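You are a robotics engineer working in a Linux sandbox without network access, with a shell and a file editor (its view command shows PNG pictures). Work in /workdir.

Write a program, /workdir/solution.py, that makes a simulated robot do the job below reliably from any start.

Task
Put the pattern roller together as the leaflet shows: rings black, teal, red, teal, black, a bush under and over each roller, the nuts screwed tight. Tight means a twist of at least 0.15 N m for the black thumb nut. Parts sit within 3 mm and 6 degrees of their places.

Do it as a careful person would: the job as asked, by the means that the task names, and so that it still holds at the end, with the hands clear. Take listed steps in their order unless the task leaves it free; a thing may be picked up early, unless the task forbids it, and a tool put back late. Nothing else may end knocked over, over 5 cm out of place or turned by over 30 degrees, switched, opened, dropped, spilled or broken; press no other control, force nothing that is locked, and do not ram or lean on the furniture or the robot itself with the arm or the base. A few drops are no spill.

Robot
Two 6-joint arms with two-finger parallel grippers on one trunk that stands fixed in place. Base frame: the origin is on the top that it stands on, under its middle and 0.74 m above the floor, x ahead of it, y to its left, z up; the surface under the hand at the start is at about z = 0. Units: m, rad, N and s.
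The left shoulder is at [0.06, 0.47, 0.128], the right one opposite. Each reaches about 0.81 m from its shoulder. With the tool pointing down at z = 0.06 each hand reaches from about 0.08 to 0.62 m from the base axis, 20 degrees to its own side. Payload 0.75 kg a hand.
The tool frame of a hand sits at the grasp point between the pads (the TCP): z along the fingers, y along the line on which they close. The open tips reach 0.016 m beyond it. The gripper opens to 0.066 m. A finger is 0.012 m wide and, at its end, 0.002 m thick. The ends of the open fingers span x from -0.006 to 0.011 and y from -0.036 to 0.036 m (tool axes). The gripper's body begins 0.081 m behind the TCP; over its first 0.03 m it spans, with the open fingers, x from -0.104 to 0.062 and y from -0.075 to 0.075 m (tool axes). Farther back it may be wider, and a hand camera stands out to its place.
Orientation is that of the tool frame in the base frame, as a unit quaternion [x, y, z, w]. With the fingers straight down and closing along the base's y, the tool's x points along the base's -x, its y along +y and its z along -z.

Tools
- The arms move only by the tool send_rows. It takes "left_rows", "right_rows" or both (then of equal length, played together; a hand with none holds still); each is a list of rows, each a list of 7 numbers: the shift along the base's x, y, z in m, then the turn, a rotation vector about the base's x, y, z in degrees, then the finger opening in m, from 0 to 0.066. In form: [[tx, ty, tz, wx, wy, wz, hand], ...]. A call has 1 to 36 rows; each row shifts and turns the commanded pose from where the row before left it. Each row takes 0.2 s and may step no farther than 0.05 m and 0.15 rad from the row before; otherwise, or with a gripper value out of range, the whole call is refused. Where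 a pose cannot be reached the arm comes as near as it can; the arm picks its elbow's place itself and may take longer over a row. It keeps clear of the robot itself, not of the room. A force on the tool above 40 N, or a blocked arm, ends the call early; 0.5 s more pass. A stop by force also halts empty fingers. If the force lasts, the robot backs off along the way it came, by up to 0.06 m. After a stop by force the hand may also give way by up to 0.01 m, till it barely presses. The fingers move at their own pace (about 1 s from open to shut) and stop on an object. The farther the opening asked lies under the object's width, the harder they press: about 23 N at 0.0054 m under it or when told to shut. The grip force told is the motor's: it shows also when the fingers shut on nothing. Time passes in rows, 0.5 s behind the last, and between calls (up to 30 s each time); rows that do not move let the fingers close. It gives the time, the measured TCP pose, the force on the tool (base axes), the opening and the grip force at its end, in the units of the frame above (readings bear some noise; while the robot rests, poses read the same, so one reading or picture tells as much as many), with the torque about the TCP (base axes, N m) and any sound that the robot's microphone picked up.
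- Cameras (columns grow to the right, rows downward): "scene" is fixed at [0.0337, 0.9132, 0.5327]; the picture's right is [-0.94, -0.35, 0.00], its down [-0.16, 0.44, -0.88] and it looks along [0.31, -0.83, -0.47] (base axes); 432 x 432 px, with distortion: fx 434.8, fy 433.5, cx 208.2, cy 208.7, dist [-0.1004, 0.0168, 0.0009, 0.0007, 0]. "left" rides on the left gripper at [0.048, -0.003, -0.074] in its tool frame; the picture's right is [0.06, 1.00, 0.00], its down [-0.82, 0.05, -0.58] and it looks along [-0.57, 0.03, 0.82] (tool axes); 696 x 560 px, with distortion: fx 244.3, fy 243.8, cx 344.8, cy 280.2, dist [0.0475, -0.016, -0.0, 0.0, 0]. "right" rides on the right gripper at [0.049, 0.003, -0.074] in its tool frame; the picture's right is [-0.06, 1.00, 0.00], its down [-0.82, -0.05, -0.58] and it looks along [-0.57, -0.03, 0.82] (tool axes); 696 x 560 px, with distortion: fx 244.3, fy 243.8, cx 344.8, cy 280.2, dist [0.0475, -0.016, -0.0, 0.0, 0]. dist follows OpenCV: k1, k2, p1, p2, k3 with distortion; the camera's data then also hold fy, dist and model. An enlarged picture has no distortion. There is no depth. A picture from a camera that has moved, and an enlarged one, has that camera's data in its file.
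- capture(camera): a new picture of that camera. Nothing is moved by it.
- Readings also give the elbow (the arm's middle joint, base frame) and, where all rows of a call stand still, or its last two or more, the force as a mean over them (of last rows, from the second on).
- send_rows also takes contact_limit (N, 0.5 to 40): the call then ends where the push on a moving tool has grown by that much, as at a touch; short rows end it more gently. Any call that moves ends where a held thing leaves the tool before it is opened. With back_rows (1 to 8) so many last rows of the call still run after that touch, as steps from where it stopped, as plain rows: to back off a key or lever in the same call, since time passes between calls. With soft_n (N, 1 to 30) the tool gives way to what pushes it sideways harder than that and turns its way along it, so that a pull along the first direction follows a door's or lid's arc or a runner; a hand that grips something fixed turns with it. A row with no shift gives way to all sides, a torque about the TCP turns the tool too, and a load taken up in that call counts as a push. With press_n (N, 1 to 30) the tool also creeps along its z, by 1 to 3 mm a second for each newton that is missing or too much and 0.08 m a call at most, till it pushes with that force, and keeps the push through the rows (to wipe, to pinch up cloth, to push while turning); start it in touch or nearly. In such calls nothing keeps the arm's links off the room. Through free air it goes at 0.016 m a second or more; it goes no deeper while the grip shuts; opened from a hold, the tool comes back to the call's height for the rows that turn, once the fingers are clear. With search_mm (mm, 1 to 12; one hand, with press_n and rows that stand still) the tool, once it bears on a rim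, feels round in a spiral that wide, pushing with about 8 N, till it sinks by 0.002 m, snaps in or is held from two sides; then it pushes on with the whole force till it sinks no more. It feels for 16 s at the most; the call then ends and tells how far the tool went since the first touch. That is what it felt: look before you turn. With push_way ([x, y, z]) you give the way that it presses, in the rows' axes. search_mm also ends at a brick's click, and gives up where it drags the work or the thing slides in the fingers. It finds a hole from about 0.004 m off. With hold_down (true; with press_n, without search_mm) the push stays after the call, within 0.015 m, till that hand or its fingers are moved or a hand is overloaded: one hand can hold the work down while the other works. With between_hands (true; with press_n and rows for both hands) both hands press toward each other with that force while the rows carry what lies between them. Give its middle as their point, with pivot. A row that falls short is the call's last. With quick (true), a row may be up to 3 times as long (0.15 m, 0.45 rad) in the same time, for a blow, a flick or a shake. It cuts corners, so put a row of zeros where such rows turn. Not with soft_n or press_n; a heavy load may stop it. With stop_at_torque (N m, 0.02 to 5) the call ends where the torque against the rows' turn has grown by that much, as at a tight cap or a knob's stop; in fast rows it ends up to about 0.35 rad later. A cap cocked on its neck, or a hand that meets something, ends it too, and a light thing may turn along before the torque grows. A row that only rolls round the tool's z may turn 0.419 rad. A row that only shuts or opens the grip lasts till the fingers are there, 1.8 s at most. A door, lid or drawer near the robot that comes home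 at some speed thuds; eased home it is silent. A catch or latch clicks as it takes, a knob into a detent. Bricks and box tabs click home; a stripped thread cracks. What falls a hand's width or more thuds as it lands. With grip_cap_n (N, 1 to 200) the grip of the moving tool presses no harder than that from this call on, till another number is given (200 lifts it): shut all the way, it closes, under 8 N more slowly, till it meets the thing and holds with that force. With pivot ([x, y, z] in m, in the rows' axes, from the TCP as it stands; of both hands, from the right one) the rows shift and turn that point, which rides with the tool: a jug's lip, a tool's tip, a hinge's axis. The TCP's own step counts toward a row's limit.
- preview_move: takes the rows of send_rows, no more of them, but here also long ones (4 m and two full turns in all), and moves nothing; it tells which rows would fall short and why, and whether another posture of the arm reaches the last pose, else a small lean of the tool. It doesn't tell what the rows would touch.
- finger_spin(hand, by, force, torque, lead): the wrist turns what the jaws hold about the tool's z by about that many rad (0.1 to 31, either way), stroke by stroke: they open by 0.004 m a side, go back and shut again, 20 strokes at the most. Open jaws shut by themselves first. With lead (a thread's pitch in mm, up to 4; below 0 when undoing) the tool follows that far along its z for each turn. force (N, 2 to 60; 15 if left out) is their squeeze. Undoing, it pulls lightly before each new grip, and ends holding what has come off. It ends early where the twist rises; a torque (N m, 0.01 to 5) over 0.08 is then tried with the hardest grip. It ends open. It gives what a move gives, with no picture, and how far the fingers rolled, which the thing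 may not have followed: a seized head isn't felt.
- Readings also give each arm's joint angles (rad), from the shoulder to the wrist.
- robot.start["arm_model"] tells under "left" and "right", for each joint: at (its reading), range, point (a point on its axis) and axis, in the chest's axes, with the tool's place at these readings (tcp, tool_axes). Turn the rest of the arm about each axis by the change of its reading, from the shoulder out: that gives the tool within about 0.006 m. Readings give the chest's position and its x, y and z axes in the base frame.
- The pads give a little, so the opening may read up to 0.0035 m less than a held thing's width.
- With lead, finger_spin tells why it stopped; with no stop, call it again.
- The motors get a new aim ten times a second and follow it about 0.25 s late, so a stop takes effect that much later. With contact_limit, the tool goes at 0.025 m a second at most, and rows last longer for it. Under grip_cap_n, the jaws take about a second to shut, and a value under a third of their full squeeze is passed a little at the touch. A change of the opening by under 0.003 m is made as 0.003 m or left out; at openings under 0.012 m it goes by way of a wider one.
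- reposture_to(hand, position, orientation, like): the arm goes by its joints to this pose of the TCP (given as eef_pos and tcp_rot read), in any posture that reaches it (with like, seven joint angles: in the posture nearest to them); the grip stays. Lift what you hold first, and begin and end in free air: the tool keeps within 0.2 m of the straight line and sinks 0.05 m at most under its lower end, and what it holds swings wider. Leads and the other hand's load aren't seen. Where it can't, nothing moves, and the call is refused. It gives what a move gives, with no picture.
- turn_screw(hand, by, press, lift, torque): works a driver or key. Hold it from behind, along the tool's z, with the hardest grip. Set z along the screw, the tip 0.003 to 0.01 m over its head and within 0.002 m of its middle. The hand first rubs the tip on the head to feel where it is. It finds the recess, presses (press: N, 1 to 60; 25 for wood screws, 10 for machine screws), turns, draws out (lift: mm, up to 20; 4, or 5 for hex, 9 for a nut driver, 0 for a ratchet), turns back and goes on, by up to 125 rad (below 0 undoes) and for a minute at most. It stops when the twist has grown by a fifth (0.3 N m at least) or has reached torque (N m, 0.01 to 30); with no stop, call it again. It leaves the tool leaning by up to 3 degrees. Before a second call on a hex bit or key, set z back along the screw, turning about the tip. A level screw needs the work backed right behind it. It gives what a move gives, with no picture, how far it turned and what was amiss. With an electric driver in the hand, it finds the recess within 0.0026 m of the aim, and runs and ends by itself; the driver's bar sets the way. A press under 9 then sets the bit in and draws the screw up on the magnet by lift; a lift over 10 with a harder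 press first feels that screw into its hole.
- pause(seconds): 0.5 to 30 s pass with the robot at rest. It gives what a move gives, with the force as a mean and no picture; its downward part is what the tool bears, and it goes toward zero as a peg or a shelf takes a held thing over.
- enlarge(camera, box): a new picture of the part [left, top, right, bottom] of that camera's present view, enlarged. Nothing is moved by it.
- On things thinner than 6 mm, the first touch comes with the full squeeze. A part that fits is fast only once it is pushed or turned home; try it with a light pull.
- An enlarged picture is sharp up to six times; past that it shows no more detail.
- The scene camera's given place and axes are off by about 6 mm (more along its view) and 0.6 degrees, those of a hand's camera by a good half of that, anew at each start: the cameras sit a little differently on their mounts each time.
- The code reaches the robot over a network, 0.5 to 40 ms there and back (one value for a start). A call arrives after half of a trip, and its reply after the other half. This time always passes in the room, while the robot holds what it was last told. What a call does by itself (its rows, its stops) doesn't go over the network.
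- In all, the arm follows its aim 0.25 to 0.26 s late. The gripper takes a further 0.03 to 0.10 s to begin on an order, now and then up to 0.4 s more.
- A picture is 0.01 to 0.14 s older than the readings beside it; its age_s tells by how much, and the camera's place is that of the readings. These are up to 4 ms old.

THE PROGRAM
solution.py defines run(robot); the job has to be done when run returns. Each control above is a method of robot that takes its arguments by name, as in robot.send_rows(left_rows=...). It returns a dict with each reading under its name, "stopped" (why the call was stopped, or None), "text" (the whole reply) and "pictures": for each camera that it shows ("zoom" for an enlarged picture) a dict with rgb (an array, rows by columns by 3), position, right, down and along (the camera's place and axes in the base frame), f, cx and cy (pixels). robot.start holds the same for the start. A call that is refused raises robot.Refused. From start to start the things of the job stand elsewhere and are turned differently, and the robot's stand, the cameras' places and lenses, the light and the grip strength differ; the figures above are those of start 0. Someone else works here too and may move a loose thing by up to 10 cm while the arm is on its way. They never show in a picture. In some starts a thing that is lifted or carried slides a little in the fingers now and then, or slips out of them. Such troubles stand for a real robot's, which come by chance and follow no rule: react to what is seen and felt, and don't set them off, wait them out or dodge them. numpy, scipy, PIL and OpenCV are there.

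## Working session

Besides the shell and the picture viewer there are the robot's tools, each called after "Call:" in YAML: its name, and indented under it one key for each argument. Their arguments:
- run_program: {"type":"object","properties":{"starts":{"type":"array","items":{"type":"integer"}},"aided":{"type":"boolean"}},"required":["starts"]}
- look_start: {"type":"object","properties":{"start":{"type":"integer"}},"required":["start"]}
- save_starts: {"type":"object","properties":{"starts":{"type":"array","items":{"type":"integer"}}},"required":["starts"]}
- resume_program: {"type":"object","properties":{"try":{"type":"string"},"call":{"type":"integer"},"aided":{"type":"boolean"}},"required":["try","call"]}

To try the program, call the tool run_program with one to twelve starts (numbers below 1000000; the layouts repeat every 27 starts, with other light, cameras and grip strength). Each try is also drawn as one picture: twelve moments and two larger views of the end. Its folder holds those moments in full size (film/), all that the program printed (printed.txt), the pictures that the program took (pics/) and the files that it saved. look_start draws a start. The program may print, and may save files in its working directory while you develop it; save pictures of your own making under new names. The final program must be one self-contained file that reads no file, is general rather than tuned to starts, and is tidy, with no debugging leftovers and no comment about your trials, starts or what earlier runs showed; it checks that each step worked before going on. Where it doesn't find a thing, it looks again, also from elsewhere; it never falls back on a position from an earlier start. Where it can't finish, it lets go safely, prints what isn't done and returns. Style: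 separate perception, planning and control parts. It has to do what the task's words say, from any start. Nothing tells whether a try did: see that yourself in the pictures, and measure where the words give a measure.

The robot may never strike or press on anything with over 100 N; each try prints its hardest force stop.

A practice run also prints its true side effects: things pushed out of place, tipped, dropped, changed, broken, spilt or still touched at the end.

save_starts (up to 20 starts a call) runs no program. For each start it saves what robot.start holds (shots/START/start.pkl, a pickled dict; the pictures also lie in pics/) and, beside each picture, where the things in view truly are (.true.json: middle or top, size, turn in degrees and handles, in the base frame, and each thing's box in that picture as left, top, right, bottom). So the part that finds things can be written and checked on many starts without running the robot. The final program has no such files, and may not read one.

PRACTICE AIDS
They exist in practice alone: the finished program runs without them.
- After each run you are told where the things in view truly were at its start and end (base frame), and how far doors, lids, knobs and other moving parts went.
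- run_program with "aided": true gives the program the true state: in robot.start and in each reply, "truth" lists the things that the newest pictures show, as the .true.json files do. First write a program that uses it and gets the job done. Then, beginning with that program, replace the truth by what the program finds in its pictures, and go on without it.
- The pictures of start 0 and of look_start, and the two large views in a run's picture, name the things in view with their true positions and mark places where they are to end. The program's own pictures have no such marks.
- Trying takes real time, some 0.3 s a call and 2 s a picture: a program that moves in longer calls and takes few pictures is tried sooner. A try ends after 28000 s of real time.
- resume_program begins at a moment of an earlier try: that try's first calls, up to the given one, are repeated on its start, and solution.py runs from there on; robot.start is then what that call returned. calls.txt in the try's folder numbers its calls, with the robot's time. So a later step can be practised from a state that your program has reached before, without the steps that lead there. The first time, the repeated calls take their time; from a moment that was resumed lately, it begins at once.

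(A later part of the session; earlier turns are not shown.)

Call:
run_program:
  starts: [85,89,92,104,109,113,118,122,124,127,129,133]

```text
start 85: the program ran to its end; ended at 1303 s after 895 calls; force stops 0; side effects: none; picture: runs/044_start85/film.png
truly, at the start (base frame, m): white bush middle [0.341, 0.181, 0.019], turned 84.0 degrees; white bush middle [0.358, 0.405, 0.019], turned 2.0 degrees; white bush middle [0.451, 0.327, 0.019], turned -147.0 degrees; white bush middle [0.418, 0.266, 0.019], turned 9.0 degrees; foam feed roller middle [0.367, -0.137, 0.062], turned -26.0 degrees; black stripe ring middle [0.212, 0.411, 0.021], turned 76.0 degrees; teal dot ring middle [0.195, 0.161, 0.023], turned 13.0 degrees; red leaf ring middle [0.317, 0.296, 0.032], turned -161.0 degrees; teal dot ring middle [0.197, 0.291, 0.023], turned 104.0 degrees; black stripe ring middle [0.444, 0.196, 0.021], turned -23.0 degrees; roller handle middle [0.265, -0.277, 0.07], turned -90.0 degrees; blue side plate middle [0.455, 0.04, 0.029], turned -90.0 degrees; black thumb nut middle [0.557, -0.378, 0.01], turned -10.0 degrees; black thumb nut middle [0.394, -0.426, 0.01], turned -91.0 degrees; black thumb nut middle [0.329, -0.208, 0.024], turned -35.0 degrees; roller cage middle [0.33, 0.04, 0.094], turned -90.0 degrees
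truly, at the end (base frame, m): white bush middle [0.33, 0.093, 0.15], turned 169.0 degrees; foam feed roller middle [0.33, 0.041, 0.098], turned -27.0 degrees; black stripe ring middle [0.33, 0.093, 0.139], turned -85.0 degrees; teal dot ring middle [0.331, 0.094, 0.071], turned -1.0 degrees; red leaf ring middle [0.33, 0.093, 0.098], turned 175.0 degrees; teal dot ring middle [0.329, 0.094, 0.124], turned 102.0 degrees; black stripe ring middle [0.33, 0.093, 0.056], turned -87.0 degrees; roller handle middle [0.329, -0.074, 0.098], turned -90.0 degrees; blue side plate middle [0.33, 0.041, 0.159], turned -90.0 degrees; black thumb nut middle [0.33, -0.013, 0.172], turned -104.0 degrees; black thumb nut middle [0.33, 0.093, 0.172], turned -43.0 degrees; black thumb nut middle [0.33, 0.04, 0.172], turned 83.0 degrees; cork block middle [0.35, -0.49, 0.014], turned 0.0 degrees; putty tub middle [0.345, -0.575, 0.019], turned -90.0 degrees; chalk box middle [0.35, -0.658, 0.011], turned 0.0 degrees; green t-shirt middle [0.106, -0.715, 0.042], its own corners (two of the hem, then the upper outer ends) [[-0.017, -0.717, 0.004], [0.121, -0.695, 0.001], [0.014, -0.841, 0.002], [0.033, -0.653, 0.001]], the middle of its top edge [0.235, -0.744, 0.004], 13% lying open

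start 89: the program ran to its end; ended at 1411 s after 912 calls; force stops 0; side effects: none; picture: runs/044_start89/film.png
truly, at the start (base frame, m): white bush middle [0.423, -0.014, 0.019], turned -175.0 degrees; white bush middle [0.47, 0.396, 0.019], turned 147.0 degrees; white bush middle [0.415, 0.272, 0.019], turned -5.0 degrees; white bush middle [0.373, 0.41, 0.019], turned -42.0 degrees; foam feed roller middle [0.488, -0.209, 0.062], turned 117.0 degrees; black stripe ring middle [0.215, 0.366, 0.021], turned 135.0 degrees; teal dot ring middle [0.2, 0.218, 0.023], turned -173.0 degrees; red leaf ring middle [0.247, 0.046, 0.032], turned 62.0 degrees; teal dot ring middle [0.312, 0.249, 0.023], turned 89.0 degrees; black stripe ring middle [0.406, 0.158, 0.021], turned 53.0 degrees; roller handle middle [0.181, -0.093, 0.036], turned 86.0 degrees; blue side plate middle [0.469, 0.026, 0.029], turned -90.0 degrees; black thumb nut middle [0.521, -0.327, 0.024], turned 170.0 degrees; black thumb nut middle [0.366, -0.334, 0.024], turned 126.0 degrees; black thumb nut middle [0.3, -0.403, 0.024], turned 174.0 degrees; roller cage middle [0.344, 0.026, 0.094], turned -90.0 degrees
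truly, at the end (base frame, m): foam feed roller middle [0.345, 0.026, 0.098], turned -178.0 degrees; black stripe ring middle [0.344, 0.079, 0.139], turned 89.0 degrees; teal dot ring middle [0.344, 0.079, 0.071], turned 99.0 degrees; red leaf ring middle [0.344, 0.079, 0.098], turned 64.0 degrees; teal dot ring middle [0.344, 0.079, 0.124], turned 63.0 degrees; black stripe ring middle [0.344, 0.079, 0.056], turned 55.0 degrees; roller handle middle [0.344, -0.088, 0.098], turned -90.0 degrees; blue side plate middle [0.344, 0.026, 0.159], turned -90.0 degrees; black thumb nut middle [0.344, 0.079, 0.171], turned 28.0 degrees; black thumb nut middle [0.344, 0.026, 0.171], turned -133.0 degrees; black thumb nut middle [0.344, -0.027, 0.172], turned 107.0 degrees; cork block middle [0.35, -0.49, 0.014], turned 0.0 degrees; putty tub middle [0.345, -0.575, 0.019], turned -90.0 degrees; chalk box middle [0.35, -0.658, 0.011], turned 0.0 degrees; green t-shirt middle [0.106, -0.715, 0.042], its own corners (two of the hem, then the upper outer ends) [[-0.017, -0.717, 0.004], [0.121, -0.695, 0.001], [0.014, -0.841, 0.002], [0.033, -0.653, 0.001]], the middle of its top edge [0.235, -0.744, 0.004], 13% lying open; red scrap tray middle [0.155, 0.735, 0.018], turned -90.0 degrees

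start 92: the program ran to its end; ended at 1268 s after 822 calls; force stops 0; side effects: none; picture: runs/044_start92/film.png
truly, at the start (base frame, m): white bush middle [0.488, 0.035, 0.019], turned 66.0 degrees; white bush middle [0.528, 0.324, 0.005], turned -116.0 degrees; white bush middle [0.407, 0.351, 0.019], turned 116.0 degrees; white bush middle [0.348, 0.385, 0.019], turned 12.0 degrees; foam feed roller middle [0.453, -0.12, 0.062], turned -41.0 degrees; black stripe ring middle [0.238, 0.404, 0.021], turned -176.0 degrees; teal dot ring middle [0.25, 0.316, 0.023], turned -41.0 degrees; red leaf ring middle [0.263, 0.095, 0.032], turned -10.0 degrees; teal dot ring middle [0.169, 0.09, 0.017], turned -7.0 degrees; black stripe ring middle [0.359, 0.219, 0.021], turned 96.0 degrees; roller handle middle [0.238, -0.262, 0.043], turned 16.0 degrees; blue side plate middle [0.455, 0.04, 0.029], turned -90.0 degrees; black thumb nut middle [0.496, -0.215, 0.024], turned 96.0 degrees; black thumb nut middle [0.245, -0.333, 0.024], turned 22.0 degrees; black thumb nut middle [0.232, -0.072, 0.024], turned -174.0 degrees; cork block middle [0.35, -0.49, 0.014], turned 0.0 degrees
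truly, at the end (base frame, m): foam feed roller middle [0.33, 0.04, 0.098], turned -71.0 degrees; black stripe ring middle [0.33, 0.093, 0.056], turned 75.0 degrees; teal dot ring middle [0.33, 0.093, 0.124], turned -44.0 degrees; red leaf ring middle [0.33, 0.093, 0.098], turned -15.0 degrees; teal dot ring middle [0.331, 0.093, 0.071], turned 84.0 degrees; black stripe ring middle [0.33, 0.093, 0.139], turned 92.0 degrees; roller handle middle [0.33, -0.074, 0.098], turned -90.0 degrees; blue side plate middle [0.33, 0.04, 0.159], turned -91.0 degrees; black thumb nut middle [0.33, 0.093, 0.171], turned 100.0 degrees; black thumb nut middle [0.33, -0.013, 0.172], turned 84.0 degrees; black thumb nut middle [0.33, 0.04, 0.171], turned -45.0 degrees; cork block middle [0.35, -0.49, 0.014], turned 0.0 degrees; putty tub middle [0.345, -0.575, 0.019], turned -90.0 degrees; chalk box middle [0.35, -0.658, 0.011], turned 0.0 degrees; green t-shirt middle [0.106, -0.715, 0.042], its own corners (two of the hem, then the upper outer ends) [[-0.017, -0.717, 0.004], [0.121, -0.695, 0.001], [0.014, -0.841, 0.002], [0.033, -0.653, 0.001]], the middle of its top edge [0.235, -0.745, 0.004], 13% lying open; red scrap tray middle [0.155, 0.735, 0.018], turned -90.0 degrees

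start 104: the program ran to its end; ended at 1362 s after 901 calls; force stops 0; side effects: none; picture: runs/044_start104/film.png
truly, at the start (base frame, m): white bush middle [0.399, 0.051, 0.019], turned 84.0 degrees; white bush middle [0.494, 0.425, 0.019], turned -133.0 degrees; white bush middle [0.329, 0.378, 0.019], turned 88.0 degrees; white bush middle [0.396, 0.401, 0.019], turned 48.0 degrees; foam feed roller middle [0.336, -0.165, 0.062], turned 179.0 degrees; black stripe ring middle [0.396, 0.3, 0.021], turned 86.0 degrees; teal dot ring middle [0.265, 0.21, 0.023], turned -90.0 degrees; red leaf ring middle [0.187, 0.233, 0.032], turned 41.0 degrees; teal dot ring middle [0.252, 0.074, 0.023], turned -90.0 degrees; black stripe ring middle [0.381, 0.196, 0.021], turned 49.0 degrees; roller handle middle [0.265, -0.277, 0.07], turned -90.0 degrees; blue side plate middle [0.455, 0.04, 0.029], turned -90.0 degrees; black thumb nut middle [0.431, -0.378, 0.024], turned 151.0 degrees; black thumb nut middle [0.337, -0.449, 0.012], turned 80.0 degrees; black thumb nut middle [0.368, -0.241, 0.024], turned 89.0 degrees; roller cage middle [0.33, 0.04, 0.094], turned -90.0 degrees
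truly, at the end (base frame, m): foam feed roller middle [0.33, 0.041, 0.098], turned 134.0 degrees; black stripe ring middle [0.331, 0.093, 0.139], turned 69.0 degrees; teal dot ring middle [0.331, 0.093, 0.124], turned -117.0 degrees; red leaf ring middle [0.33, 0.093, 0.098], turned 54.0 degrees; teal dot ring middle [0.331, 0.094, 0.071], turned -107.0 degrees; black stripe ring middle [0.331, 0.094, 0.056], turned -1.0 degrees; roller handle middle [0.33, -0.073, 0.098], turned -90.0 degrees; blue side plate middle [0.33, 0.041, 0.159], turned -91.0 degrees; black thumb nut middle [0.33, 0.094, 0.171], turned -68.0 degrees; black thumb nut middle [0.33, -0.012, 0.172], turned 178.0 degrees; black thumb nut middle [0.33, 0.041, 0.171], turned 151.0 degrees; cork block middle [0.35, -0.49, 0.014], turned 0.0 degrees; putty tub middle [0.345, -0.575, 0.019], turned -90.0 degrees; chalk box middle [0.35, -0.658, 0.011], turned 0.0 degrees; green t-shirt middle [0.106, -0.715, 0.042], its own corners (two of the hem, then the upper outer ends) [[-0.017, -0.717, 0.004], [0.121, -0.695, 0.001], [0.014, -0.841, 0.002], [0.033, -0.653, 0.001]], the middle of its top edge [0.235, -0.744, 0.004], 13% lying open; red scrap tray middle [0.155, 0.735, 0.018], turned -90.0 degrees

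start 109: the program ran to its end; ended at 1325 s after 883 calls; force stops 0; side effects: none; picture: runs/044_start109/film.png
truly, at the start (base frame, m): white bush middle [0.479, 0.224, 0.019], turned -75.0 degrees; white bush middle [0.522, 0.311, 0.012], turned 112.0 degrees; white bush middle [0.483, 0.438, 0.019], turned -59.0 degrees; white bush middle [0.33, 0.424, 0.019], turned -29.0 degrees; foam feed roller middle [0.342, -0.091, 0.062], turned 70.0 degrees; black stripe ring middle [0.205, 0.436, 0.021], turned 54.0 degrees; teal dot ring middle [0.177, 0.145, 0.02], turned 35.0 degrees; red leaf ring middle [0.281, 0.172, 0.032], turned 142.0 degrees; teal dot ring middle [0.357, 0.27, 0.023], turned -95.0 degrees; black stripe ring middle [0.371, 0.193, 0.021], turned -178.0 degrees; roller handle middle [0.198, -0.188, 0.043], turned -47.0 degrees; blue side plate middle [0.455, 0.04, 0.029], turned -90.0 degrees; black thumb nut middle [0.53, -0.36, 0.01], turned 15.0 degrees; black thumb nut middle [0.404, -0.303, 0.024], turned -82.0 degrees; black thumb nut middle [0.354, -0.377, 0.024], turned -154.0 degrees; roller cage middle [0.33, 0.04, 0.094], turned -90.0 degrees
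truly, at the end (base frame, m): foam feed roller middle [0.331, 0.04, 0.098], turned 54.0 degrees; black stripe ring middle [0.33, 0.094, 0.139], turned 143.0 degrees; teal dot ring middle [0.33, 0.094, 0.071], turned 137.0 degrees; red leaf ring middle [0.33, 0.094, 0.098], turned 95.0 degrees; teal dot ring middle [0.33, 0.094, 0.124], turned -129.0 degrees; black stripe ring middle [0.331, 0.093, 0.056], turned 114.0 degrees; roller handle middle [0.329, -0.074, 0.098], turned -90.0 degrees; blue side plate middle [0.33, 0.04, 0.159], turned -91.0 degrees; black thumb nut middle [0.33, -0.013, 0.172], turned -146.0 degrees; black thumb nut middle [0.33, 0.04, 0.171], turned -88.0 degrees; black thumb nut middle [0.33, 0.093, 0.171], turned 17.0 degrees; cork block middle [0.35, -0.49, 0.014], turned 0.0 degrees; putty tub middle [0.345, -0.575, 0.019], turned -90.0 degrees; chalk box middle [0.35, -0.658, 0.011], turned 0.0 degrees; green t-shirt middle [0.106, -0.715, 0.042], its own corners (two of the hem, then the upper outer ends) [[-0.017, -0.717, 0.004], [0.121, -0.695, 0.001], [0.014, -0.841, 0.002], [0.033, -0.653, 0.001]], the middle of its top edge [0.235, -0.745, 0.004], 13% lying open; red scrap tray middle [0.155, 0.735, 0.018], turned -90.0 degrees

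start 113: the program ran to its end; ended at 1248 s after 841 calls; force stops 0; side effects: none; picture: runs/044_start113/film.png
truly, at the start (base frame, m): white bush middle [0.428, 0.197, 0.019], turned 28.0 degrees; white bush middle [0.421, 0.314, 0.019], turned -34.0 degrees; white bush middle [0.33, 0.37, 0.019], turned 174.0 degrees; white bush middle [0.415, 0.436, 0.019], turned -55.0 degrees; foam feed roller middle [0.355, -0.179, 0.062], turned 92.0 degrees; black stripe ring middle [0.335, 0.444, 0.019], turned -122.0 degrees; teal dot ring middle [0.207, 0.057, 0.023], turned 142.0 degrees; red leaf ring middle [0.191, 0.356, 0.032], turned -103.0 degrees; teal dot ring middle [0.209, 0.176, 0.023], turned 116.0 degrees; black stripe ring middle [0.338, 0.19, 0.021], turned -62.0 degrees; roller handle middle [0.265, -0.277, 0.07], turned -90.0 degrees; blue side plate middle [0.455, 0.04, 0.029], turned -90.0 degrees; black thumb nut middle [0.498, -0.379, 0.024], turned 9.0 degrees; black thumb nut middle [0.202, -0.154, 0.024], turned 157.0 degrees; black thumb nut middle [0.224, -0.264, 0.024], turned -170.0 degrees; roller cage middle [0.33, 0.04, 0.094], turned -90.0 degrees
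truly, at the end (base frame, m): foam feed roller middle [0.33, 0.04, 0.098], turned 150.0 degrees; black stripe ring middle [0.33, 0.094, 0.139], turned 123.0 degrees; teal dot ring middle [0.33, 0.094, 0.071], turned 144.0 degrees; red leaf ring middle [0.33, 0.094, 0.098], turned -89.0 degrees; teal dot ring middle [0.33, 0.093, 0.124], turned 116.0 degrees; black stripe ring middle [0.33, 0.093, 0.056], turned -94.0 degrees; roller handle middle [0.329, -0.074, 0.098], turned -90.0 degrees; blue side plate middle [0.33, 0.04, 0.159], turned -91.0 degrees; black thumb nut middle [0.33, -0.013, 0.172], turned -51.0 degrees; black thumb nut middle [0.33, 0.04, 0.171], turned 102.0 degrees; black thumb nut middle [0.33, 0.093, 0.171], turned 47.0 degrees; cork block middle [0.35, -0.49, 0.014], turned 0.0 degrees; putty tub middle [0.345, -0.575, 0.019], turned -90.0 degrees; chalk box middle [0.35, -0.658, 0.011], turned 0.0 degrees; green t-shirt middle [0.106, -0.715, 0.042], its own corners (two of the hem, then the upper outer ends) [[-0.017, -0.717, 0.004], [0.121, -0.695, 0.001], [0.014, -0.841, 0.002], [0.033, -0.653, 0.001]], the middle of its top edge [0.235, -0.744, 0.004], 13% lying open; red scrap tray middle [0.155, 0.735, 0.018], turned -90.0 degrees

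start 118: the program ran to its end; ended at 1365 s after 910 calls; force stops 0; side effects: none; picture: runs/044_start118/film.png
truly, at the start (base frame, m): white bush middle [0.348, -0.076, 0.019], turned -27.0 degrees; white bush middle [0.505, 0.314, 0.019], turned -169.0 degrees; white bush middle [0.418, 0.28, 0.019], turned 17.0 degrees; white bush middle [0.259, 0.369, 0.019], turned 36.0 degrees; foam feed roller middle [0.347, -0.153, 0.062], turned -33.0 degrees; black stripe ring middle [0.272, 0.438, 0.021], turned 139.0 degrees; teal dot ring middle [0.255, 0.183, 0.023], turned 94.0 degrees; red leaf ring middle [0.294, 0.293, 0.032], turned 20.0 degrees; teal dot ring middle [0.175, 0.314, 0.019], turned 12.0 degrees; black stripe ring middle [0.396, 0.201, 0.021], turned -132.0 degrees; roller handle middle [0.211, 0.019, 0.043], turned 25.0 degrees; blue side plate middle [0.455, 0.04, 0.029], turned -90.0 degrees; black thumb nut middle [0.484, -0.249, 0.024], turned 41.0 degrees; black thumb nut middle [0.427, -0.393, 0.024], turned 78.0 degrees; black thumb nut middle [0.336, -0.228, 0.024], turned -33.0 degrees; roller cage middle [0.33, 0.04, 0.094], turned -90.0 degrees
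truly, at the end (base frame, m): foam feed roller middle [0.329, 0.04, 0.098], turned -79.0 degrees; black stripe ring middle [0.33, 0.093, 0.139], turned -29.0 degrees; teal dot ring middle [0.33, 0.094, 0.071], turned 45.0 degrees; red leaf ring middle [0.33, 0.093, 0.098], turned -17.0 degrees; teal dot ring middle [0.33, 0.093, 0.124], turned 144.0 degrees; black stripe ring middle [0.33, 0.093, 0.056], turned -158.0 degrees; roller handle middle [0.329, -0.074, 0.098], turned -90.0 degrees; blue side plate middle [0.33, 0.04, 0.159], turned -91.0 degrees; black thumb nut middle [0.33, 0.093, 0.171], turned 116.0 degrees; black thumb nut middle [0.33, -0.013, 0.172], turned 30.0 degrees; black thumb nut middle [0.33, 0.04, 0.171], turned -5.0 degrees; cork block middle [0.35, -0.49, 0.014], turned 0.0 degrees; putty tub middle [0.345, -0.575, 0.019], turned -90.0 degrees; chalk box middle [0.35, -0.658, 0.011], turned 0.0 degrees; green t-shirt middle [0.106, -0.715, 0.042], its own corners (two of the hem, then the upper outer ends) [[-0.017, -0.717, 0.004], [0.121, -0.695, 0.001], [0.014, -0.841, 0.002], [0.033, -0.653, 0.001]], the middle of its top edge [0.235, -0.744, 0.004], 13% lying open; spindle middle [0.32, 0.793, 0.078], turned -90.0 degrees

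start 122: the program ran to its end; ended at 1485 s after 1060 calls; force stops 0; side effects: none; picture: runs/044_start122/film.png
truly, at the start (base frame, m): white bush middle [0.445, 0.402, 0.019], turned -45.0 degrees; white bush middle [0.212, 0.438, 0.019], turned 120.0 degrees; white bush middle [0.419, 0.264, 0.019], turned -4.0 degrees; foam feed roller middle [0.413, -0.081, 0.062], turned 129.0 degrees; black stripe ring middle [0.229, 0.378, 0.021], turned -180.0 degrees; teal dot ring middle [0.271, 0.244, 0.023], turned 106.0 degrees; red leaf ring middle [0.205, 0.066, 0.032], turned 10.0 degrees; teal dot ring middle [0.178, 0.245, 0.02], turned 138.0 degrees; black stripe ring middle [0.382, 0.203, 0.021], turned -91.0 degrees; roller handle middle [0.265, -0.277, 0.07], turned -90.0 degrees; blue side plate middle [0.455, 0.04, 0.029], turned -90.0 degrees; black thumb nut middle [0.512, -0.324, 0.024], turned -53.0 degrees; black thumb nut middle [0.377, -0.284, 0.024], turned -136.0 degrees; black thumb nut middle [0.172, -0.26, 0.015], turned 107.0 degrees; roller cage middle [0.33, 0.04, 0.094], turned -90.0 degrees; roller board middle [0.35, 0.02, 0.027], turned -90.0 degrees
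truly, at the end (base frame, m): foam feed roller middle [0.33, 0.039, 0.098], turned 83.0 degrees; black stripe ring middle [0.329, 0.093, 0.139], turned 160.0 degrees; teal dot ring middle [0.329, 0.093, 0.124], turned 93.0 degrees; red leaf ring middle [0.329, 0.092, 0.098], turned 28.0 degrees; teal dot ring middle [0.329, 0.092, 0.071], turned -110.0 degrees; black stripe ring middle [0.33, 0.092, 0.056], turned -119.0 degrees; roller handle middle [0.329, -0.074, 0.098], turned -90.0 degrees; blue side plate middle [0.329, 0.04, 0.159], turned -90.0 degrees; black thumb nut middle [0.329, -0.013, 0.172], turned 164.0 degrees; black thumb nut middle [0.329, 0.04, 0.171], turned -147.0 degrees; black thumb nut middle [0.329, 0.093, 0.171], turned 2.0 degrees; cork block middle [0.35, -0.49, 0.014], turned 0.0 degrees; putty tub middle [0.345, -0.575, 0.019], turned -90.0 degrees; chalk box middle [0.35, -0.658, 0.011], turned 0.0 degrees; green t-shirt middle [0.106, -0.715, 0.042], its own corners (two of the hem, then the upper outer ends) [[-0.017, -0.717, 0.004], [0.121, -0.695, 0.001], [0.014, -0.841, 0.002], [0.033, -0.653, 0.001]], the middle of its top edge [0.235, -0.745, 0.004], 13% lying open; red scrap tray middle [0.155, 0.735, 0.018], turned -90.0 degrees

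start 124: the program ran to its end; ended at 1267 s after 886 calls; force stops 0; side effects: none; picture: runs/044_start124/film.png
truly, at the start (base frame, m): white bush middle [0.421, 0.169, 0.019], turned -40.0 degrees; white bush middle [0.526, 0.45, 0.005], turned -137.0 degrees; white bush middle [0.202, 0.412, 0.019], turned 36.0 degrees; white bush middle [0.424, 0.391, 0.019], turned 139.0 degrees; foam feed roller middle [0.433, -0.11, 0.062], turned 77.0 degrees; black stripe ring middle [0.494, 0.361, 0.021], turned 170.0 degrees; teal dot ring middle [0.169, 0.039, 0.017], turned -179.0 degrees; red leaf ring middle [0.228, 0.293, 0.032], turned 77.0 degrees; teal dot ring middle [0.221, 0.118, 0.023], turned -123.0 degrees; black stripe ring middle [0.463, 0.237, 0.021], turned -91.0 degrees; roller handle middle [0.214, -0.066, 0.043], turned 38.0 degrees; blue side plate middle [0.455, 0.04, 0.029], turned -90.0 degrees; black thumb nut middle [0.507, -0.258, 0.024], turned -82.0 degrees; black thumb nut middle [0.305, -0.333, 0.024], turned -143.0 degrees; black thumb nut middle [0.356, -0.42, 0.01], turned 29.0 degrees; roller cage middle [0.33, 0.04, 0.094], turned -90.0 degrees
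truly, at the end (base frame, m): foam feed roller middle [0.331, 0.04, 0.098], turned 16.0 degrees; black stripe ring middle [0.331, 0.093, 0.139], turned 174.0 degrees; teal dot ring middle [0.331, 0.093, 0.071], turned -170.0 degrees; black stripe ring middle [0.33, 0.093, 0.056], turned -140.0 degrees; roller handle middle [0.329, -0.073, 0.098], turned -90.0 degrees; blue side plate middle [0.33, 0.041, 0.159], turned -90.0 degrees; black thumb nut middle [0.33, 0.041, 0.171], turned -178.0 degrees; black thumb nut middle [0.33, 0.094, 0.171], turned -38.0 degrees; black thumb nut middle [0.33, -0.012, 0.172], turned -32.0 degrees; cork block middle [0.35, -0.49, 0.014], turned 0.0 degrees; putty tub middle [0.345, -0.575, 0.019], turned -90.0 degrees; chalk box middle [0.35, -0.658, 0.011], turned 0.0 degrees; green t-shirt middle [0.106, -0.715, 0.042], its own corners (two of the hem, then the upper outer ends) [[-0.017, -0.717, 0.004], [0.121, -0.695, 0.001], [0.014, -0.841, 0.002], [0.033, -0.653, 0.001]], the middle of its top edge [0.235, -0.744, 0.004], 13% lying open; red scrap tray middle [0.155, 0.735, 0.018], turned -90.0 degrees; spindle middle [0.32, 0.793, 0.078], turned -90.0 degrees

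start 127: the program ran to its end; ended at 1250 s after 839 calls; force stops 0; side effects: none; picture: runs/044_start127/film.png
truly, at the start (base frame, m): white bush middle [0.492, 0.189, 0.019], turned 167.0 degrees; white bush middle [0.483, 0.345, 0.019], turned -89.0 degrees; white bush middle [0.364, 0.388, 0.019], turned 12.0 degrees; white bush middle [0.485, 0.386, 0.019], turned -81.0 degrees; foam feed roller middle [0.363, -0.114, 0.062], turned -129.0 degrees; black stripe ring middle [0.205, 0.426, 0.021], turned -79.0 degrees; teal dot ring middle [0.215, 0.198, 0.023], turned 20.0 degrees; red leaf ring middle [0.166, 0.314, 0.026], turned 143.0 degrees; teal dot ring middle [0.265, 0.295, 0.023], turned -90.0 degrees; black stripe ring middle [0.347, 0.195, 0.021], turned -144.0 degrees; roller handle middle [0.177, -0.174, 0.043], turned -81.0 degrees; blue side plate middle [0.455, 0.04, 0.029], turned -90.0 degrees; black thumb nut middle [0.499, -0.316, 0.024], turned -110.0 degrees; black thumb nut middle [0.197, -0.273, 0.024], turned -36.0 degrees; black thumb nut middle [0.427, -0.433, 0.01], turned -82.0 degrees; roller cage middle [0.33, 0.04, 0.094], turned -90.0 degrees
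truly, at the end (base frame, m): foam feed roller middle [0.33, 0.04, 0.098], turned -147.0 degrees; black stripe ring middle [0.33, 0.093, 0.139], turned 31.0 degrees; teal dot ring middle [0.331, 0.094, 0.071], turned -30.0 degrees; red leaf ring middle [0.33, 0.094, 0.098], turned -92.0 degrees; teal dot ring middle [0.331, 0.094, 0.124], turned 128.0 degrees; black stripe ring middle [0.33, 0.093, 0.056], turned 161.0 degrees; roller handle middle [0.329, -0.073, 0.098], turned -90.0 degrees; blue side plate middle [0.33, 0.04, 0.159], turned -91.0 degrees; black thumb nut middle [0.33, 0.093, 0.171], turned -27.0 degrees; black thumb nut middle [0.33, 0.04, 0.171], turned -136.0 degrees; black thumb nut middle [0.33, -0.013, 0.172], turned -127.0 degrees; cork block middle [0.35, -0.49, 0.014], turned 0.0 degrees; putty tub middle [0.345, -0.575, 0.019], turned -90.0 degrees; chalk box middle [0.35, -0.658, 0.011], turned 0.0 degrees; green t-shirt middle [0.106, -0.715, 0.042], its own corners (two of the hem, then the upper outer ends) [[-0.017, -0.717, 0.004], [0.121, -0.695, 0.001], [0.014, -0.841, 0.002], [0.033, -0.653, 0.001]], the middle of its top edge [0.235, -0.744, 0.004], 13% lying open; red scrap tray middle [0.155, 0.735, 0.018], turned -90.0 degrees

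start 129: the program ran to its end; ended at 1388 s after 909 calls; force stops 0; side effects: none; picture: runs/044_start129/film.png
truly, at the start (base frame, m): white bush middle [0.396, 0.047, 0.019], turned -25.0 degrees; white bush middle [0.512, 0.367, 0.019], turned 160.0 degrees; white bush middle [0.403, 0.313, 0.019], turned -23.0 degrees; white bush middle [0.293, 0.435, 0.019], turned -158.0 degrees; foam feed roller middle [0.482, -0.168, 0.062], turned 121.0 degrees; black stripe ring middle [0.441, 0.41, 0.021], turned -179.0 degrees; teal dot ring middle [0.233, 0.069, 0.023], turned -141.0 degrees; red leaf ring middle [0.277, 0.215, 0.032], turned 11.0 degrees; teal dot ring middle [0.181, 0.353, 0.021], turned -40.0 degrees; black stripe ring middle [0.402, 0.197, 0.021], turned -10.0 degrees; roller handle middle [0.265, -0.277, 0.07], turned -90.0 degrees; blue side plate middle [0.455, 0.04, 0.029], turned -90.0 degrees; black thumb nut middle [0.325, -0.251, 0.024], turned 12.0 degrees; black thumb nut middle [0.35, -0.205, 0.024], turned -163.0 degrees; roller cage middle [0.33, 0.04, 0.094], turned -90.0 degrees; roller board middle [0.35, 0.02, 0.027], turned -90.0 degrees
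truly, at the end (base frame, m): foam feed roller middle [0.33, 0.041, 0.098], turned -167.0 degrees; black stripe ring middle [0.33, 0.093, 0.139], turned 117.0 degrees; teal dot ring middle [0.33, 0.093, 0.071], turned -124.0 degrees; red leaf ring middle [0.33, 0.093, 0.098], turned 28.0 degrees; teal dot ring middle [0.33, 0.094, 0.124], turned 102.0 degrees; black stripe ring middle [0.33, 0.093, 0.056], turned -103.0 degrees; roller handle middle [0.329, -0.074, 0.098], turned -90.0 degrees; blue side plate middle [0.33, 0.04, 0.159], turned -90.0 degrees; black thumb nut middle [0.33, -0.013, 0.172], turned -80.0 degrees; black thumb nut middle [0.33, 0.093, 0.171], turned 159.0 degrees; black thumb nut middle [0.33, 0.04, 0.171], turned -115.0 degrees; cork block middle [0.35, -0.49, 0.014], turned 0.0 degrees; putty tub middle [0.345, -0.575, 0.019], turned -90.0 degrees; chalk box middle [0.35, -0.658, 0.011], turned 0.0 degrees; green t-shirt middle [0.106, -0.715, 0.042], its own corners (two of the hem, then the upper outer ends) [[-0.017, -0.717, 0.004], [0.121, -0.695, 0.001], [0.014, -0.841, 0.002], [0.033, -0.653, 0.001]], the middle of its top edge [0.235, -0.744, 0.004], 13% lying open; red scrap tray middle [0.155, 0.735, 0.018], turned -90.0 degrees

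start 133: the program ran to its end; ended at 1415 s after 928 calls; force stops 0; side effects: none; picture: runs/044_start133/film.png
truly, at the start (base frame, m): white bush middle [0.5, 0.032, 0.019], turned -13.0 degrees; white bush middle [0.527, 0.325, 0.005], turned 112.0 degrees; white bush middle [0.435, 0.322, 0.019], turned 54.0 degrees; white bush middle [0.22, 0.411, 0.019], turned 12.0 degrees; foam feed roller middle [0.49, -0.09, 0.062], turned 90.0 degrees; black stripe ring middle [0.42, 0.411, 0.021], turned 2.0 degrees; teal dot ring middle [0.255, 0.29, 0.023], turned 94.0 degrees; red leaf ring middle [0.365, 0.34, 0.032], turned -90.0 degrees; teal dot ring middle [0.214, 0.106, 0.023], turned -21.0 degrees; black stripe ring middle [0.357, 0.212, 0.021], turned 53.0 degrees; roller handle middle [0.203, -0.219, 0.063], turned 3.0 degrees; blue side plate middle [0.455, 0.04, 0.029], turned -90.0 degrees; black thumb nut middle [0.463, -0.24, 0.024], turned 32.0 degrees; black thumb nut middle [0.149, -0.276, 0.01], turned 41.0 degrees; black thumb nut middle [0.338, -0.244, 0.024], turned 28.0 degrees; cork block middle [0.35, -0.49, 0.014], turned 0.0 degrees
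truly, at the end (base frame, m): foam feed roller middle [0.33, 0.04, 0.098], turned 44.0 degrees; black stripe ring middle [0.331, 0.093, 0.056], turned 16.0 degrees; teal dot ring middle [0.331, 0.093, 0.124], turned -42.0 degrees; red leaf ring middle [0.331, 0.093, 0.098], turned -124.0 degrees; teal dot ring middle [0.331, 0.093, 0.071], turned 7.0 degrees; black stripe ring middle [0.331, 0.092, 0.139], turned 41.0 degrees; roller handle middle [0.329, -0.074, 0.098], turned -90.0 degrees; blue side plate middle [0.33, 0.04, 0.159], turned -91.0 degrees; black thumb nut middle [0.33, 0.093, 0.171], turned 108.0 degrees; black thumb nut middle [0.33, -0.013, 0.172], turned 13.0 degrees; black thumb nut middle [0.33, 0.04, 0.171], turned 44.0 degrees; cork block middle [0.35, -0.49, 0.014], turned 0.0 degrees; putty tub middle [0.345, -0.575, 0.019], turned -90.0 degrees; chalk box middle [0.35, -0.658, 0.011], turned 0.0 degrees; green t-shirt middle [0.106, -0.715, 0.042], its own corners (two of the hem, then the upper outer ends) [[-0.017, -0.717, 0.004], [0.121, -0.695, 0.001], [0.014, -0.841, 0.002], [0.033, -0.653, 0.001]], the middle of its top edge [0.235, -0.745, 0.004], 13% lying open; red scrap tray middle [0.155, 0.735, 0.018], turned -90.0 degrees
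```

```bash
cd /workdir; for d in runs/044_start*; do echo "== $d $(tail -1 $d/out.txt)"; grep -vE '^ *[0-9]+ p[0-9]+ |^   ' $d/out.txt | cut -c1-170; done; echo; grep -h " offsets " runs/044_start*/out.txt | awk '{print $4, $5, $6, $7, $8, $9}' | sort -n | awk '{printf "%s | ", $0} NR%3==0{print ""}'
```

```text
== runs/044_start104 1362 p178 end cpu 133
== runs/044_start109 1325 p173 end cpu 122
== runs/044_start113 1248 p156 end cpu 119
== runs/044_start118 1365 p166 end cpu 140
white bush, end rod: the fingers missed the white bush
white bush, end rod: the white bush isn't where it was
== runs/044_start122 1485 p174 end cpu 133
white bush, end rod: the fingers missed the white bush
thumb nut, middle rod: the left wrist was held up: stopped in row 1 (left hand): the held thing left the tool; the commanded pose is now the measured one
going over the nuts: the left wrist was held up: stopped in row 1 (left hand): the held thing left the tool; the commanded pose is now the measured one
going over the nuts: the left wrist was held up: stopped in row 1 (left hand): the held thing left the tool; the commanded pose is now the measured one
going over the nuts: the left wrist was held up: stopped in row 1 (left hand): the held thing left the tool; the commanded pose is now the measured one
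== runs/044_start124 1267 p163 end cpu 126
thumb nut, middle rod: the thumb nut has missed its stud
thumb nut, square post: the thumb nut can't be made out in the fingers
== runs/044_start127 1250 p164 end cpu 119
== runs/044_start129 1388 p180 end cpu 137
foam roller, middle rod: the foam roller isn't where it was
thumb nut, square post: the thumb nut isn't where it was
thumb nut, square post: the thumb nut isn't where it was
== runs/044_start133 1415 p174 end cpu 135
red ring, end rod: the red ring isn't where it was
== runs/044_start85 1303 p167 end cpu 121
== runs/044_start89 1411 p163 end cpu 133
== runs/044_start92 1268 p155 end cpu 124
thumb nut, square post: the thumb nut has missed its stud

0.10 0.73 [-0.1 -0. 1.5]  | 0.32 0.94 [0.1 0.3 2.1]  | 0.33 1.13 [-0. 0.3 0.5]  | 
0.34 0.91 [-0.3 0.1 0.5]  | 0.42 1.02 [-0.1 0.4 1.3]  | 0.44 0.74 [-0.3 -0.3 1.6]  | 
0.45 1.50 [ 0.2 -0.4 0.1] | 0.48 0.23 [0.4 0.2 0.8]  | 0.48 1.06 [-0.1 -0.5 1.2]  | 
0.53 0.70 [0.5 0.1 0.2]  | 0.53 0.76 [0.4 0.3 2.2]  | 0.64 1.43 [ 0.6 -0. 1.7] | 
0.65 1.01 [0.6 0.2 1.1]  | 0.72 1.00 [-0.7 0.3 -0.4]  | 0.74 0.40 [-0.5 0.6 1.8]  | 
0.79 0.95 [-0.2 0.8 1.8]  | 0.79 1.42 [-0.5 0.6 2.1]  | 0.80 1.12 [0.5 0.6 1.3]  | 
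0.82 0.92 [ 0.8 -0.1 0.2] | 0.82 1.24 [0.1 0.8 0.9]  | 0.83 0.76 [ 0.8 -0.3 0.1] | 
0.83 1.09 [ 0.8 -0.3 1. | 0.92 0.80 [-0.1 0.9 0.6]  | 0.95 0.90 [0.1 0.9 1.4]  | 
1.09 1.20 [ 1.1 -0. 1.1] | 1.15 2.62 [ 1.1 -0.4 1. | 1.16 1.25 [-0.2 1.2 0.9]  | 
1.22 2.02 [-1.1 0.5 2.2]  | 1.30 0.15 [-1.3 0.1 0.4]  | 1.46 1.04 [-1.3 0.7 2.3]  | 
1.47 1.13 [1.3 0.6 0.6]  | 1.78 0.61 [0.6 1.7 2.4]  | 1.86 2.13 [-1.4 1.2 2.9]  | 
2.19 2.32 [-2.2 0.4 2.1]  | 2.23 1.34 [-2.2 0.1 2.4]  | 2.40 1.19 [ 1.7 -1.7 1.9] | 
2.44 0.74 [-2.2 1.1 1.5]  | 3.11 1.10 [-3. 0.7 1.5]  | 
```

View /workdir/runs/044_start124/film.png

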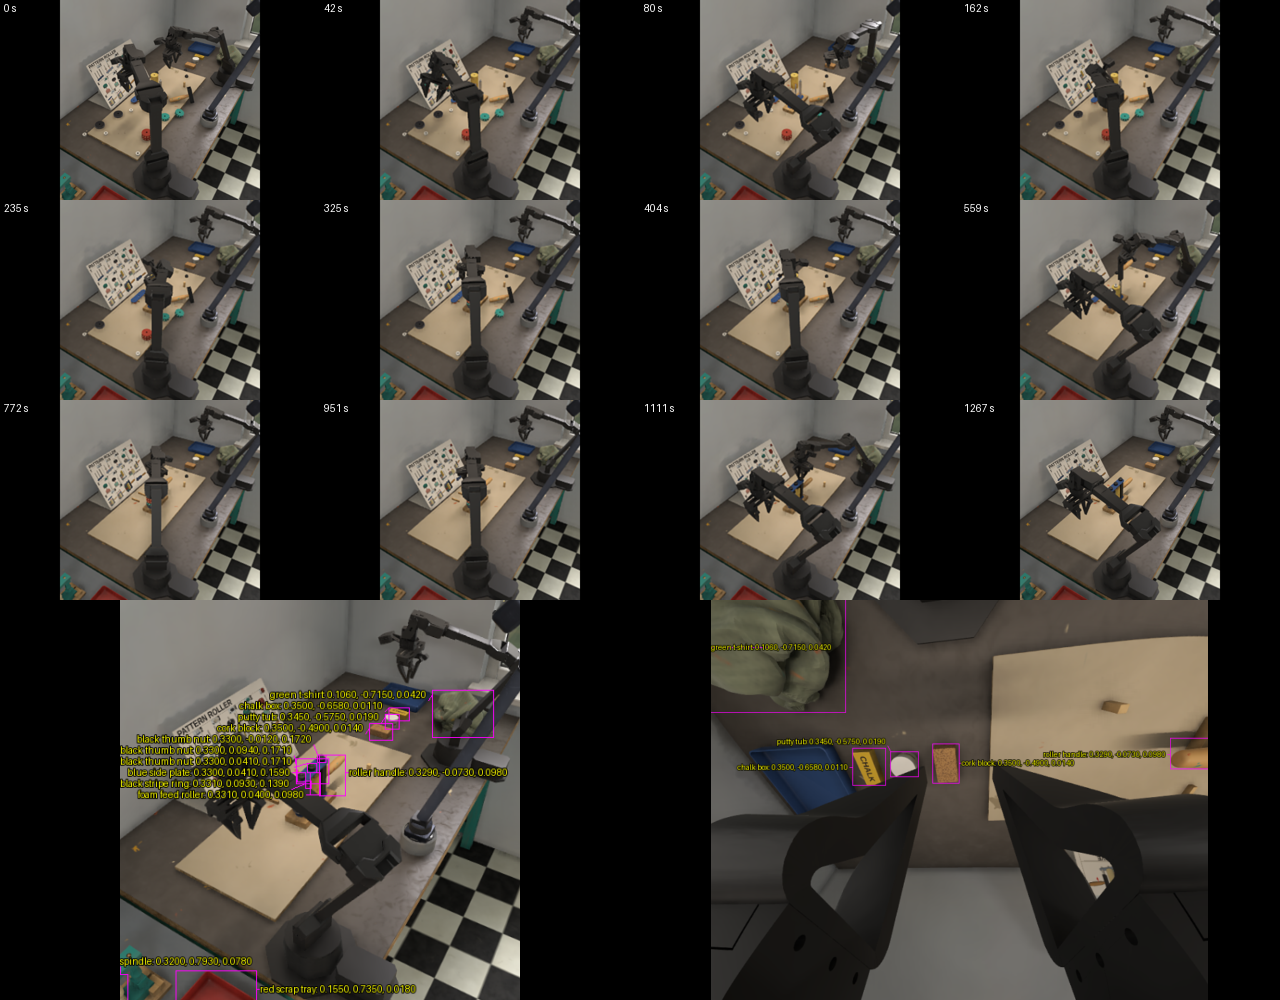

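```bash
cd /workdir; f=runs/044_start122/out.txt; n=$(grep -n "== thumb nut middle" $f | cut -d: -f1); sed -n "$n,\$p" $f | grep -E "turned|at nut|thumb nut|going over|again|seated|offsets|started" | cut -c1-190 | head -90
```

```text
 707 p115 == thumb nut middle rod
 712 p117 examine thumb nut [(0.68, 1), (0.65, 0), (0.53, 138), (0.51, 138), (0.51, 138)] [  47.3 -324.    28.6]
 717 p119 examine thumb nut [(0.75, 0), (0.75, 0), (0.75, 0), (0.56, 79), (0.55, 138)] [  48.9 -325.1   27.1]
 752 p125 examine thumb nut [(0.71, 0), (0.7, 0), (0.64, 71), (0.57, 73), (0.53, 131)] [-120.9  -37.4   27.9]
 757 p127 examine thumb nut [(0.78, 0), (0.77, 0), (0.77, 0), (0.56, 64), (0.51, 98)] [-121.2  -38.4   25.7]
 786 p131 started [-0.7  1.2  8.5]
 786 p132 offsets 0.82 1.24 [0.1 0.8 0.9]
 797 p132 at nut 0 0.33 [-0.4  0.9  0.3]
 801 p132 turned 0 0.10 [1] 2.80 23.10 [-1.   2.1  9.9]
 809 p132 at nut 0 -0.17 [ 0.4  0.6 -0.2]
 814 p132 turned 1 0.075 [ 1 10] 2.80 23.10 [-1.   1.1  8.2]
 822 p132 at nut 0 -0.47 [ 0.1  0.6 -0.5]
 826 p132 turned 2 0.10 [ 1 10  3] 2.80 23.10 [-0.8  1.7  7.1]
 835 p132 at nut 0 0.73 [0.  0.5 0.7]
 848 p132 turned 3 0.095 [ 0  1  2  1  7 10  6  5  2  4  2  5  1  9] 2.80 23.10 [-2.   1.5  7.6]
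 856 p132 at nut 0 0.23 [-0.7  0.6  0.2]
 873 p132 turned 4 0.090 [5 8 6 3 1 0 4 2 3 5 2 6 5 5] 2.80 22.40 [-0.7  1.9  7.1]
 881 p132 at nut 0 0.43 [-0.4  1.6  0.4]
 898 p132 turned 5 0.095 [ 2  6  4 14 10 17 21 20 18 16 20 18  3  7] 2.59 0.000 [ 1.8 -3.  12. ]
thumb nut, middle rod: the left wrist was held up: stopped in row 1 (left hand): the held thing left the tool; the commanded pose is now the measured one
 912 p134 nut again 0.65 112 [-0.3 -0.   3.4]
 918 p134 at nut 0 1.61 [ 0.1  1.  -0.3]
 923 p134 turned 0 0.10 [ 8 13 10 21 24 28] -1.90 22.70 [1.8 3.5 7.4]
 925 p135 seated 0.54 112 [-0.8  0.4  3.5] [-1.1  0.5  0.6]
 925 p135 == thumb nut end rod
 935 p137 examine thumb nut [(0.81, 44), (0.8, 44), (0.57, 145), (0.56, 141), (0.56, 142)] [-157.7 -300.9   17.4]
 940 p139 examine thumb nut [(0.77, 44), (0.77, 44), (0.53, 147), (0.52, 146), (0.52, 84)] [-158.7 -302.2   16.1]
 976 p145 examine thumb nut [(0.7, 0), (0.69, 0), (0.61, 72), (0.56, 73), (0.53, 130)] [-121.5  -36.8   27.8]
 980 p147 examine thumb nut [(0.77, 0), (0.77, 0), (0.77, 0), (0.52, 77), (0.51, 99)] [-121.9  -38.1   25.7]
1013 p151 started [-0.7  1.   8.5]
1013 p152 offsets 1.16 1.25 [-0.2  1.2  0.9]
1021 p152 at nut 0 0.51 [-0.   1.1  0.5]
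1026 p152 turned 0 0.11 [3 2] 2.80 22.40 [-0.6  0.9  9.3]
1036 p152 at nut 0 0.50 [-0.6  0.8  0.5]
1040 p152 turned 1 0.11 [3 2 4] 2.80 22.40 [-0.9  0.7  8.4]
1048 p152 at nut 0 0.20 [0.2 1.  0.2]
1053 p152 turned 2 0.11 [3 2 4 1] 2.80 22.70 [-1.9  0.7  7.8]
1062 p152 at nut 0 1.20 [-0.4  0.5  1.2]
1073 p152 turned 3 0.11 [ 1  3  0  5  0  5 -1  3  1  5  2  2  1  2] 2.80 22.40 [-1.5  0.9  7.6]
1082 p152 at nut 0 1.60 [-0.9  0.6  0.5]
1094 p152 turned 4 0.11 [0 0 0 2 0 5 1 2 0 2 2 3 1 2] 2.80 22.70 [-3.6  0.5  7. ]
1102 p152 at nut 0 1.11 [0.6 1.7 1.1]
1117 p152 turned 5 0.11 [ 2  0 -1  2  1 15 18 25 20 21 16 17 16  9] 2.80 22.70 [-1.   1.4  7.7]
1125 p152 at nut 0 1.00 [-0.6 -0.3  1. ]
1138 p152 turned 6 0.11 [17 27 21 18 13 15 19 17 14 11 10 25 29 21] -1.20 22.70 [-2.3 -0.1  9. ]
1140 p153 seated 0.43 111 [-0.6  0.6  1.7] [-1.3  1.3 -0.3]
1147 p155 seated 0.53 111 [0.8 1.1 5.4] [-0.  -0.6 -2. ]
1150 p157 seated 0.63 112 [-1.1  2.1  3.1] [ 0.4 -0.1  3.1]
1150 p157 == thumb nut square post
1161 p159 examine thumb nut [(0.61, 1), (0.58, 0), (0.47, 138), (0.44, 139), (0.43, 75)] [ 182.5 -364.9   29.5]
1165 p161 examine thumb nut [(0.7, 0), (0.7, 0), (0.7, 0), (0.45, 105), (0.43, 100)] [ 180.7 -363.9   27.2]
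1198 p165 started [-1.2  1.4  9.3]
1198 p166 offsets 1.86 2.13 [-1.4  1.2  2.9]
1208 p166 at nut 0 -0.74 [-0.3 -0.9 -0.7]
1212 p166 turned 0 0.13 [-1] 2.80 22.40 [-2.7 -1.   9.8]
1221 p166 at nut 0 -0.84 [-0.4 -0.2 -0.8]
1226 p166 turned 1 0.11 [-1  5  3] 2.80 22.70 [-3.7 -0.6  8.7]
1234 p166 at nut 0 -0.24 [ 0.  -1.  -0.2]
1239 p166 turned 2 0.097 [-1  5  3  1  5] 2.80 22.40 [-2.8  0.5  7.8]
1247 p166 at nut 0 -0.53 [ 0.1 -1.  -0.5]
1260 p166 turned 3 0.11 [ 6  7  8  5  4  6  1  0  2  3  4  3  0 -2] 2.80 22.70 [-1.  -0.5  6.7]
1271 p166 at nut 0 -0.008 [-0.5  0.6 -0. ]
1283 p166 turned 4 0.097 [0 0 3 0 6 1 6 2 4 1 4 2 3 7] 2.80 22.40 [-3.2  0.9  8. ]
1294 p166 at nut 0 0.57 [-0.3 -0.3  0.6]
1311 p166 turned 5 0.11 [ 6  3  0  2 11  4 16 18 23 23 23  6 15 10] 2.80 22.00 [-2.8  0.8  8.4]
1321 p166 at nut 0 -0.055 [-0.8  0.3 -0.1]
1345 p166 turned 6 0.13 [10 10 16 15 26 20 17  3  4 13 12  5  9 -2] 0.79 0.000 [-5.5 -2.8 10.6]
1347 p167 seated 0.38 113 [-1.   0.1  4.1] [-0.6  0.2 -3.3]
1354 p169 seated 0.73 111 [ 0.7 -1.4  3.8] [-0.1 -0.   0.9]
1354 p169 == again [  0.   0. 171.]
1370 p170 at nut 0 0.21 [-0.8  3.1  0.2]
1384 p170 turned 0 0.11 [13  4 16 12 10 16 27 23 18  2  9 19  8 13] -1.14 0.000 [11.1  6.1  9.5]
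1387 p170 == again [  0.   53.2 171. ]
1396 p171 at nut 0 -1.87 [-1.5  3.8  0.5]
1407 p171 turned 0 0.11 [13  9  3 18 22 24 19 16 17 19 -4  5  1] -1.35 0.000 [ 9.4 10.1 11. ]
going over the nuts: the left wrist was held up: stopped in row 1 (left hand): the held thing left the tool; the commanded pose is now the measured one
1419 p172 at nut 0 0.55 [0.2 2.9 0.6]
1431 p172 turned 0 0.11 [16 11 11 11 23 22 23 22 16 13 18  4  9] -1.35 0.000 [ 9.5 10.7  9. ]
going over the nuts: the left wrist was held up: stopped in row 1 (left hand): the held thing left the tool; the commanded pose is now the measured one
1442 p173 at nut 0 0.65 [-0.5  2.4  0.7]
1454 p173 turned 0 0.11 [21 19 11  4 15 17 17 24 16 10 19  4 10] -1.35 0.000 [ 9.7 10.2  8.5]
going over the nuts: the left wrist was held up: stopped in row 1 (left hand): the held thing left the tool; the commanded pose is now the measured one
1465 p174 at nut 0 0.054 [-0.7  1.7  0.1]
1478 p174 turned 0 0.11 [20 18 10  2 10 27 17 21 14 18 22  4  3  6] -1.28 0.000 [10.1  8.5  8.5]
```

```bash
cd /workdir; grep -B9 -A6 "fingers missed the white" runs/044_start118/out.txt runs/044_start122/out.txt | cut -d- -f2- | cut -c1-170
```

```text
 158 p26 left [-0.4 -0.4 -0.2]
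 158 p26 == white bush end rod
 158 p26 step 0 call 68 cpu 57
 172 p28 examine white bush [(0.78, 0), (0.78, 0), (0.33, 83), (0.3, 82), (0.25, 88)] [-100.2 -141.3   19.4]
 172 p28 plan left 0.42 [-0.2  0.  -1. ] 0.035 0.022
 180 p29 before 0.85 257 [ 0.   0.2 -0.1] [0.1 0.1 0. ]
 187 p29 settled 4 0.61 1.92
 189 p29 at part [ 0.8 -0.6  1. ]
 190 p29 grip 0.000 25.30
runs/044_start118/out.txt:white bush, end rod: the fingers missed the white bush
white bush, end rod: the white bush isn't where it was
 209 p32 examine white bush [(0.94, 1), (0.94, 1), (0.16, 87), (0.16, 88), (0.16, 85)] [ 88.6 240.6  19.4]
 209 p32 plan left 0.34 [-0.6  0.  -0.8] 0.035 0.022
 216 p33 before 0.73 258 [-0.8 -1.2  0.2] [ 0.4  0.  -0. ]
 219 p33 settled 1 0.90 -1.15
 220 p33 at part [-0.1 -0.4 -0.3]
-
 165 p28 left [ 1.8  0.9 -2.6]
 165 p28 == white bush end rod
 165 p28 step 0 call 68 cpu 61
 177 p30 examine white bush [(0.92, 0), (0.89, 7), (0.16, 87), (0.16, 88), (0.15, 86)] [ 145.1 -102.9   20.5]
 177 p30 plan left 0.41 [-0.6  0.  -0.8] 0.035 0.022
 186 p31 before 0.73 258 [ 0.1 -0.6  0.5] [ 0.1 -0.3  0.1]
 190 p31 settled 2 0.96 -0.12
 192 p31 at part [ 1.  -0.9 -0.5]
 193 p31 grip 0.000 16.60
runs/044_start122/out.txt:white bush, end rod: the fingers missed the white bush
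 204 p33 examine white bush [(0.92, 1), (0.92, 1), (0.17, 85), (0.15, 88), (0.14, 88)] [ 89.3 224.5  20. ]
 204 p33 plan left 0.34 [-0.6  0.  -0.8] 0.035 0.022
 213 p34 before 0.84 258 [0.1 0.9 0.1] [ 0.6  0.6 -0.1]
 218 p34 settled 2 0.37 -0.30
 219 p34 at part [ 0.5  0.9 -0.5]
 220 p34 grip 20.60 20.80
```

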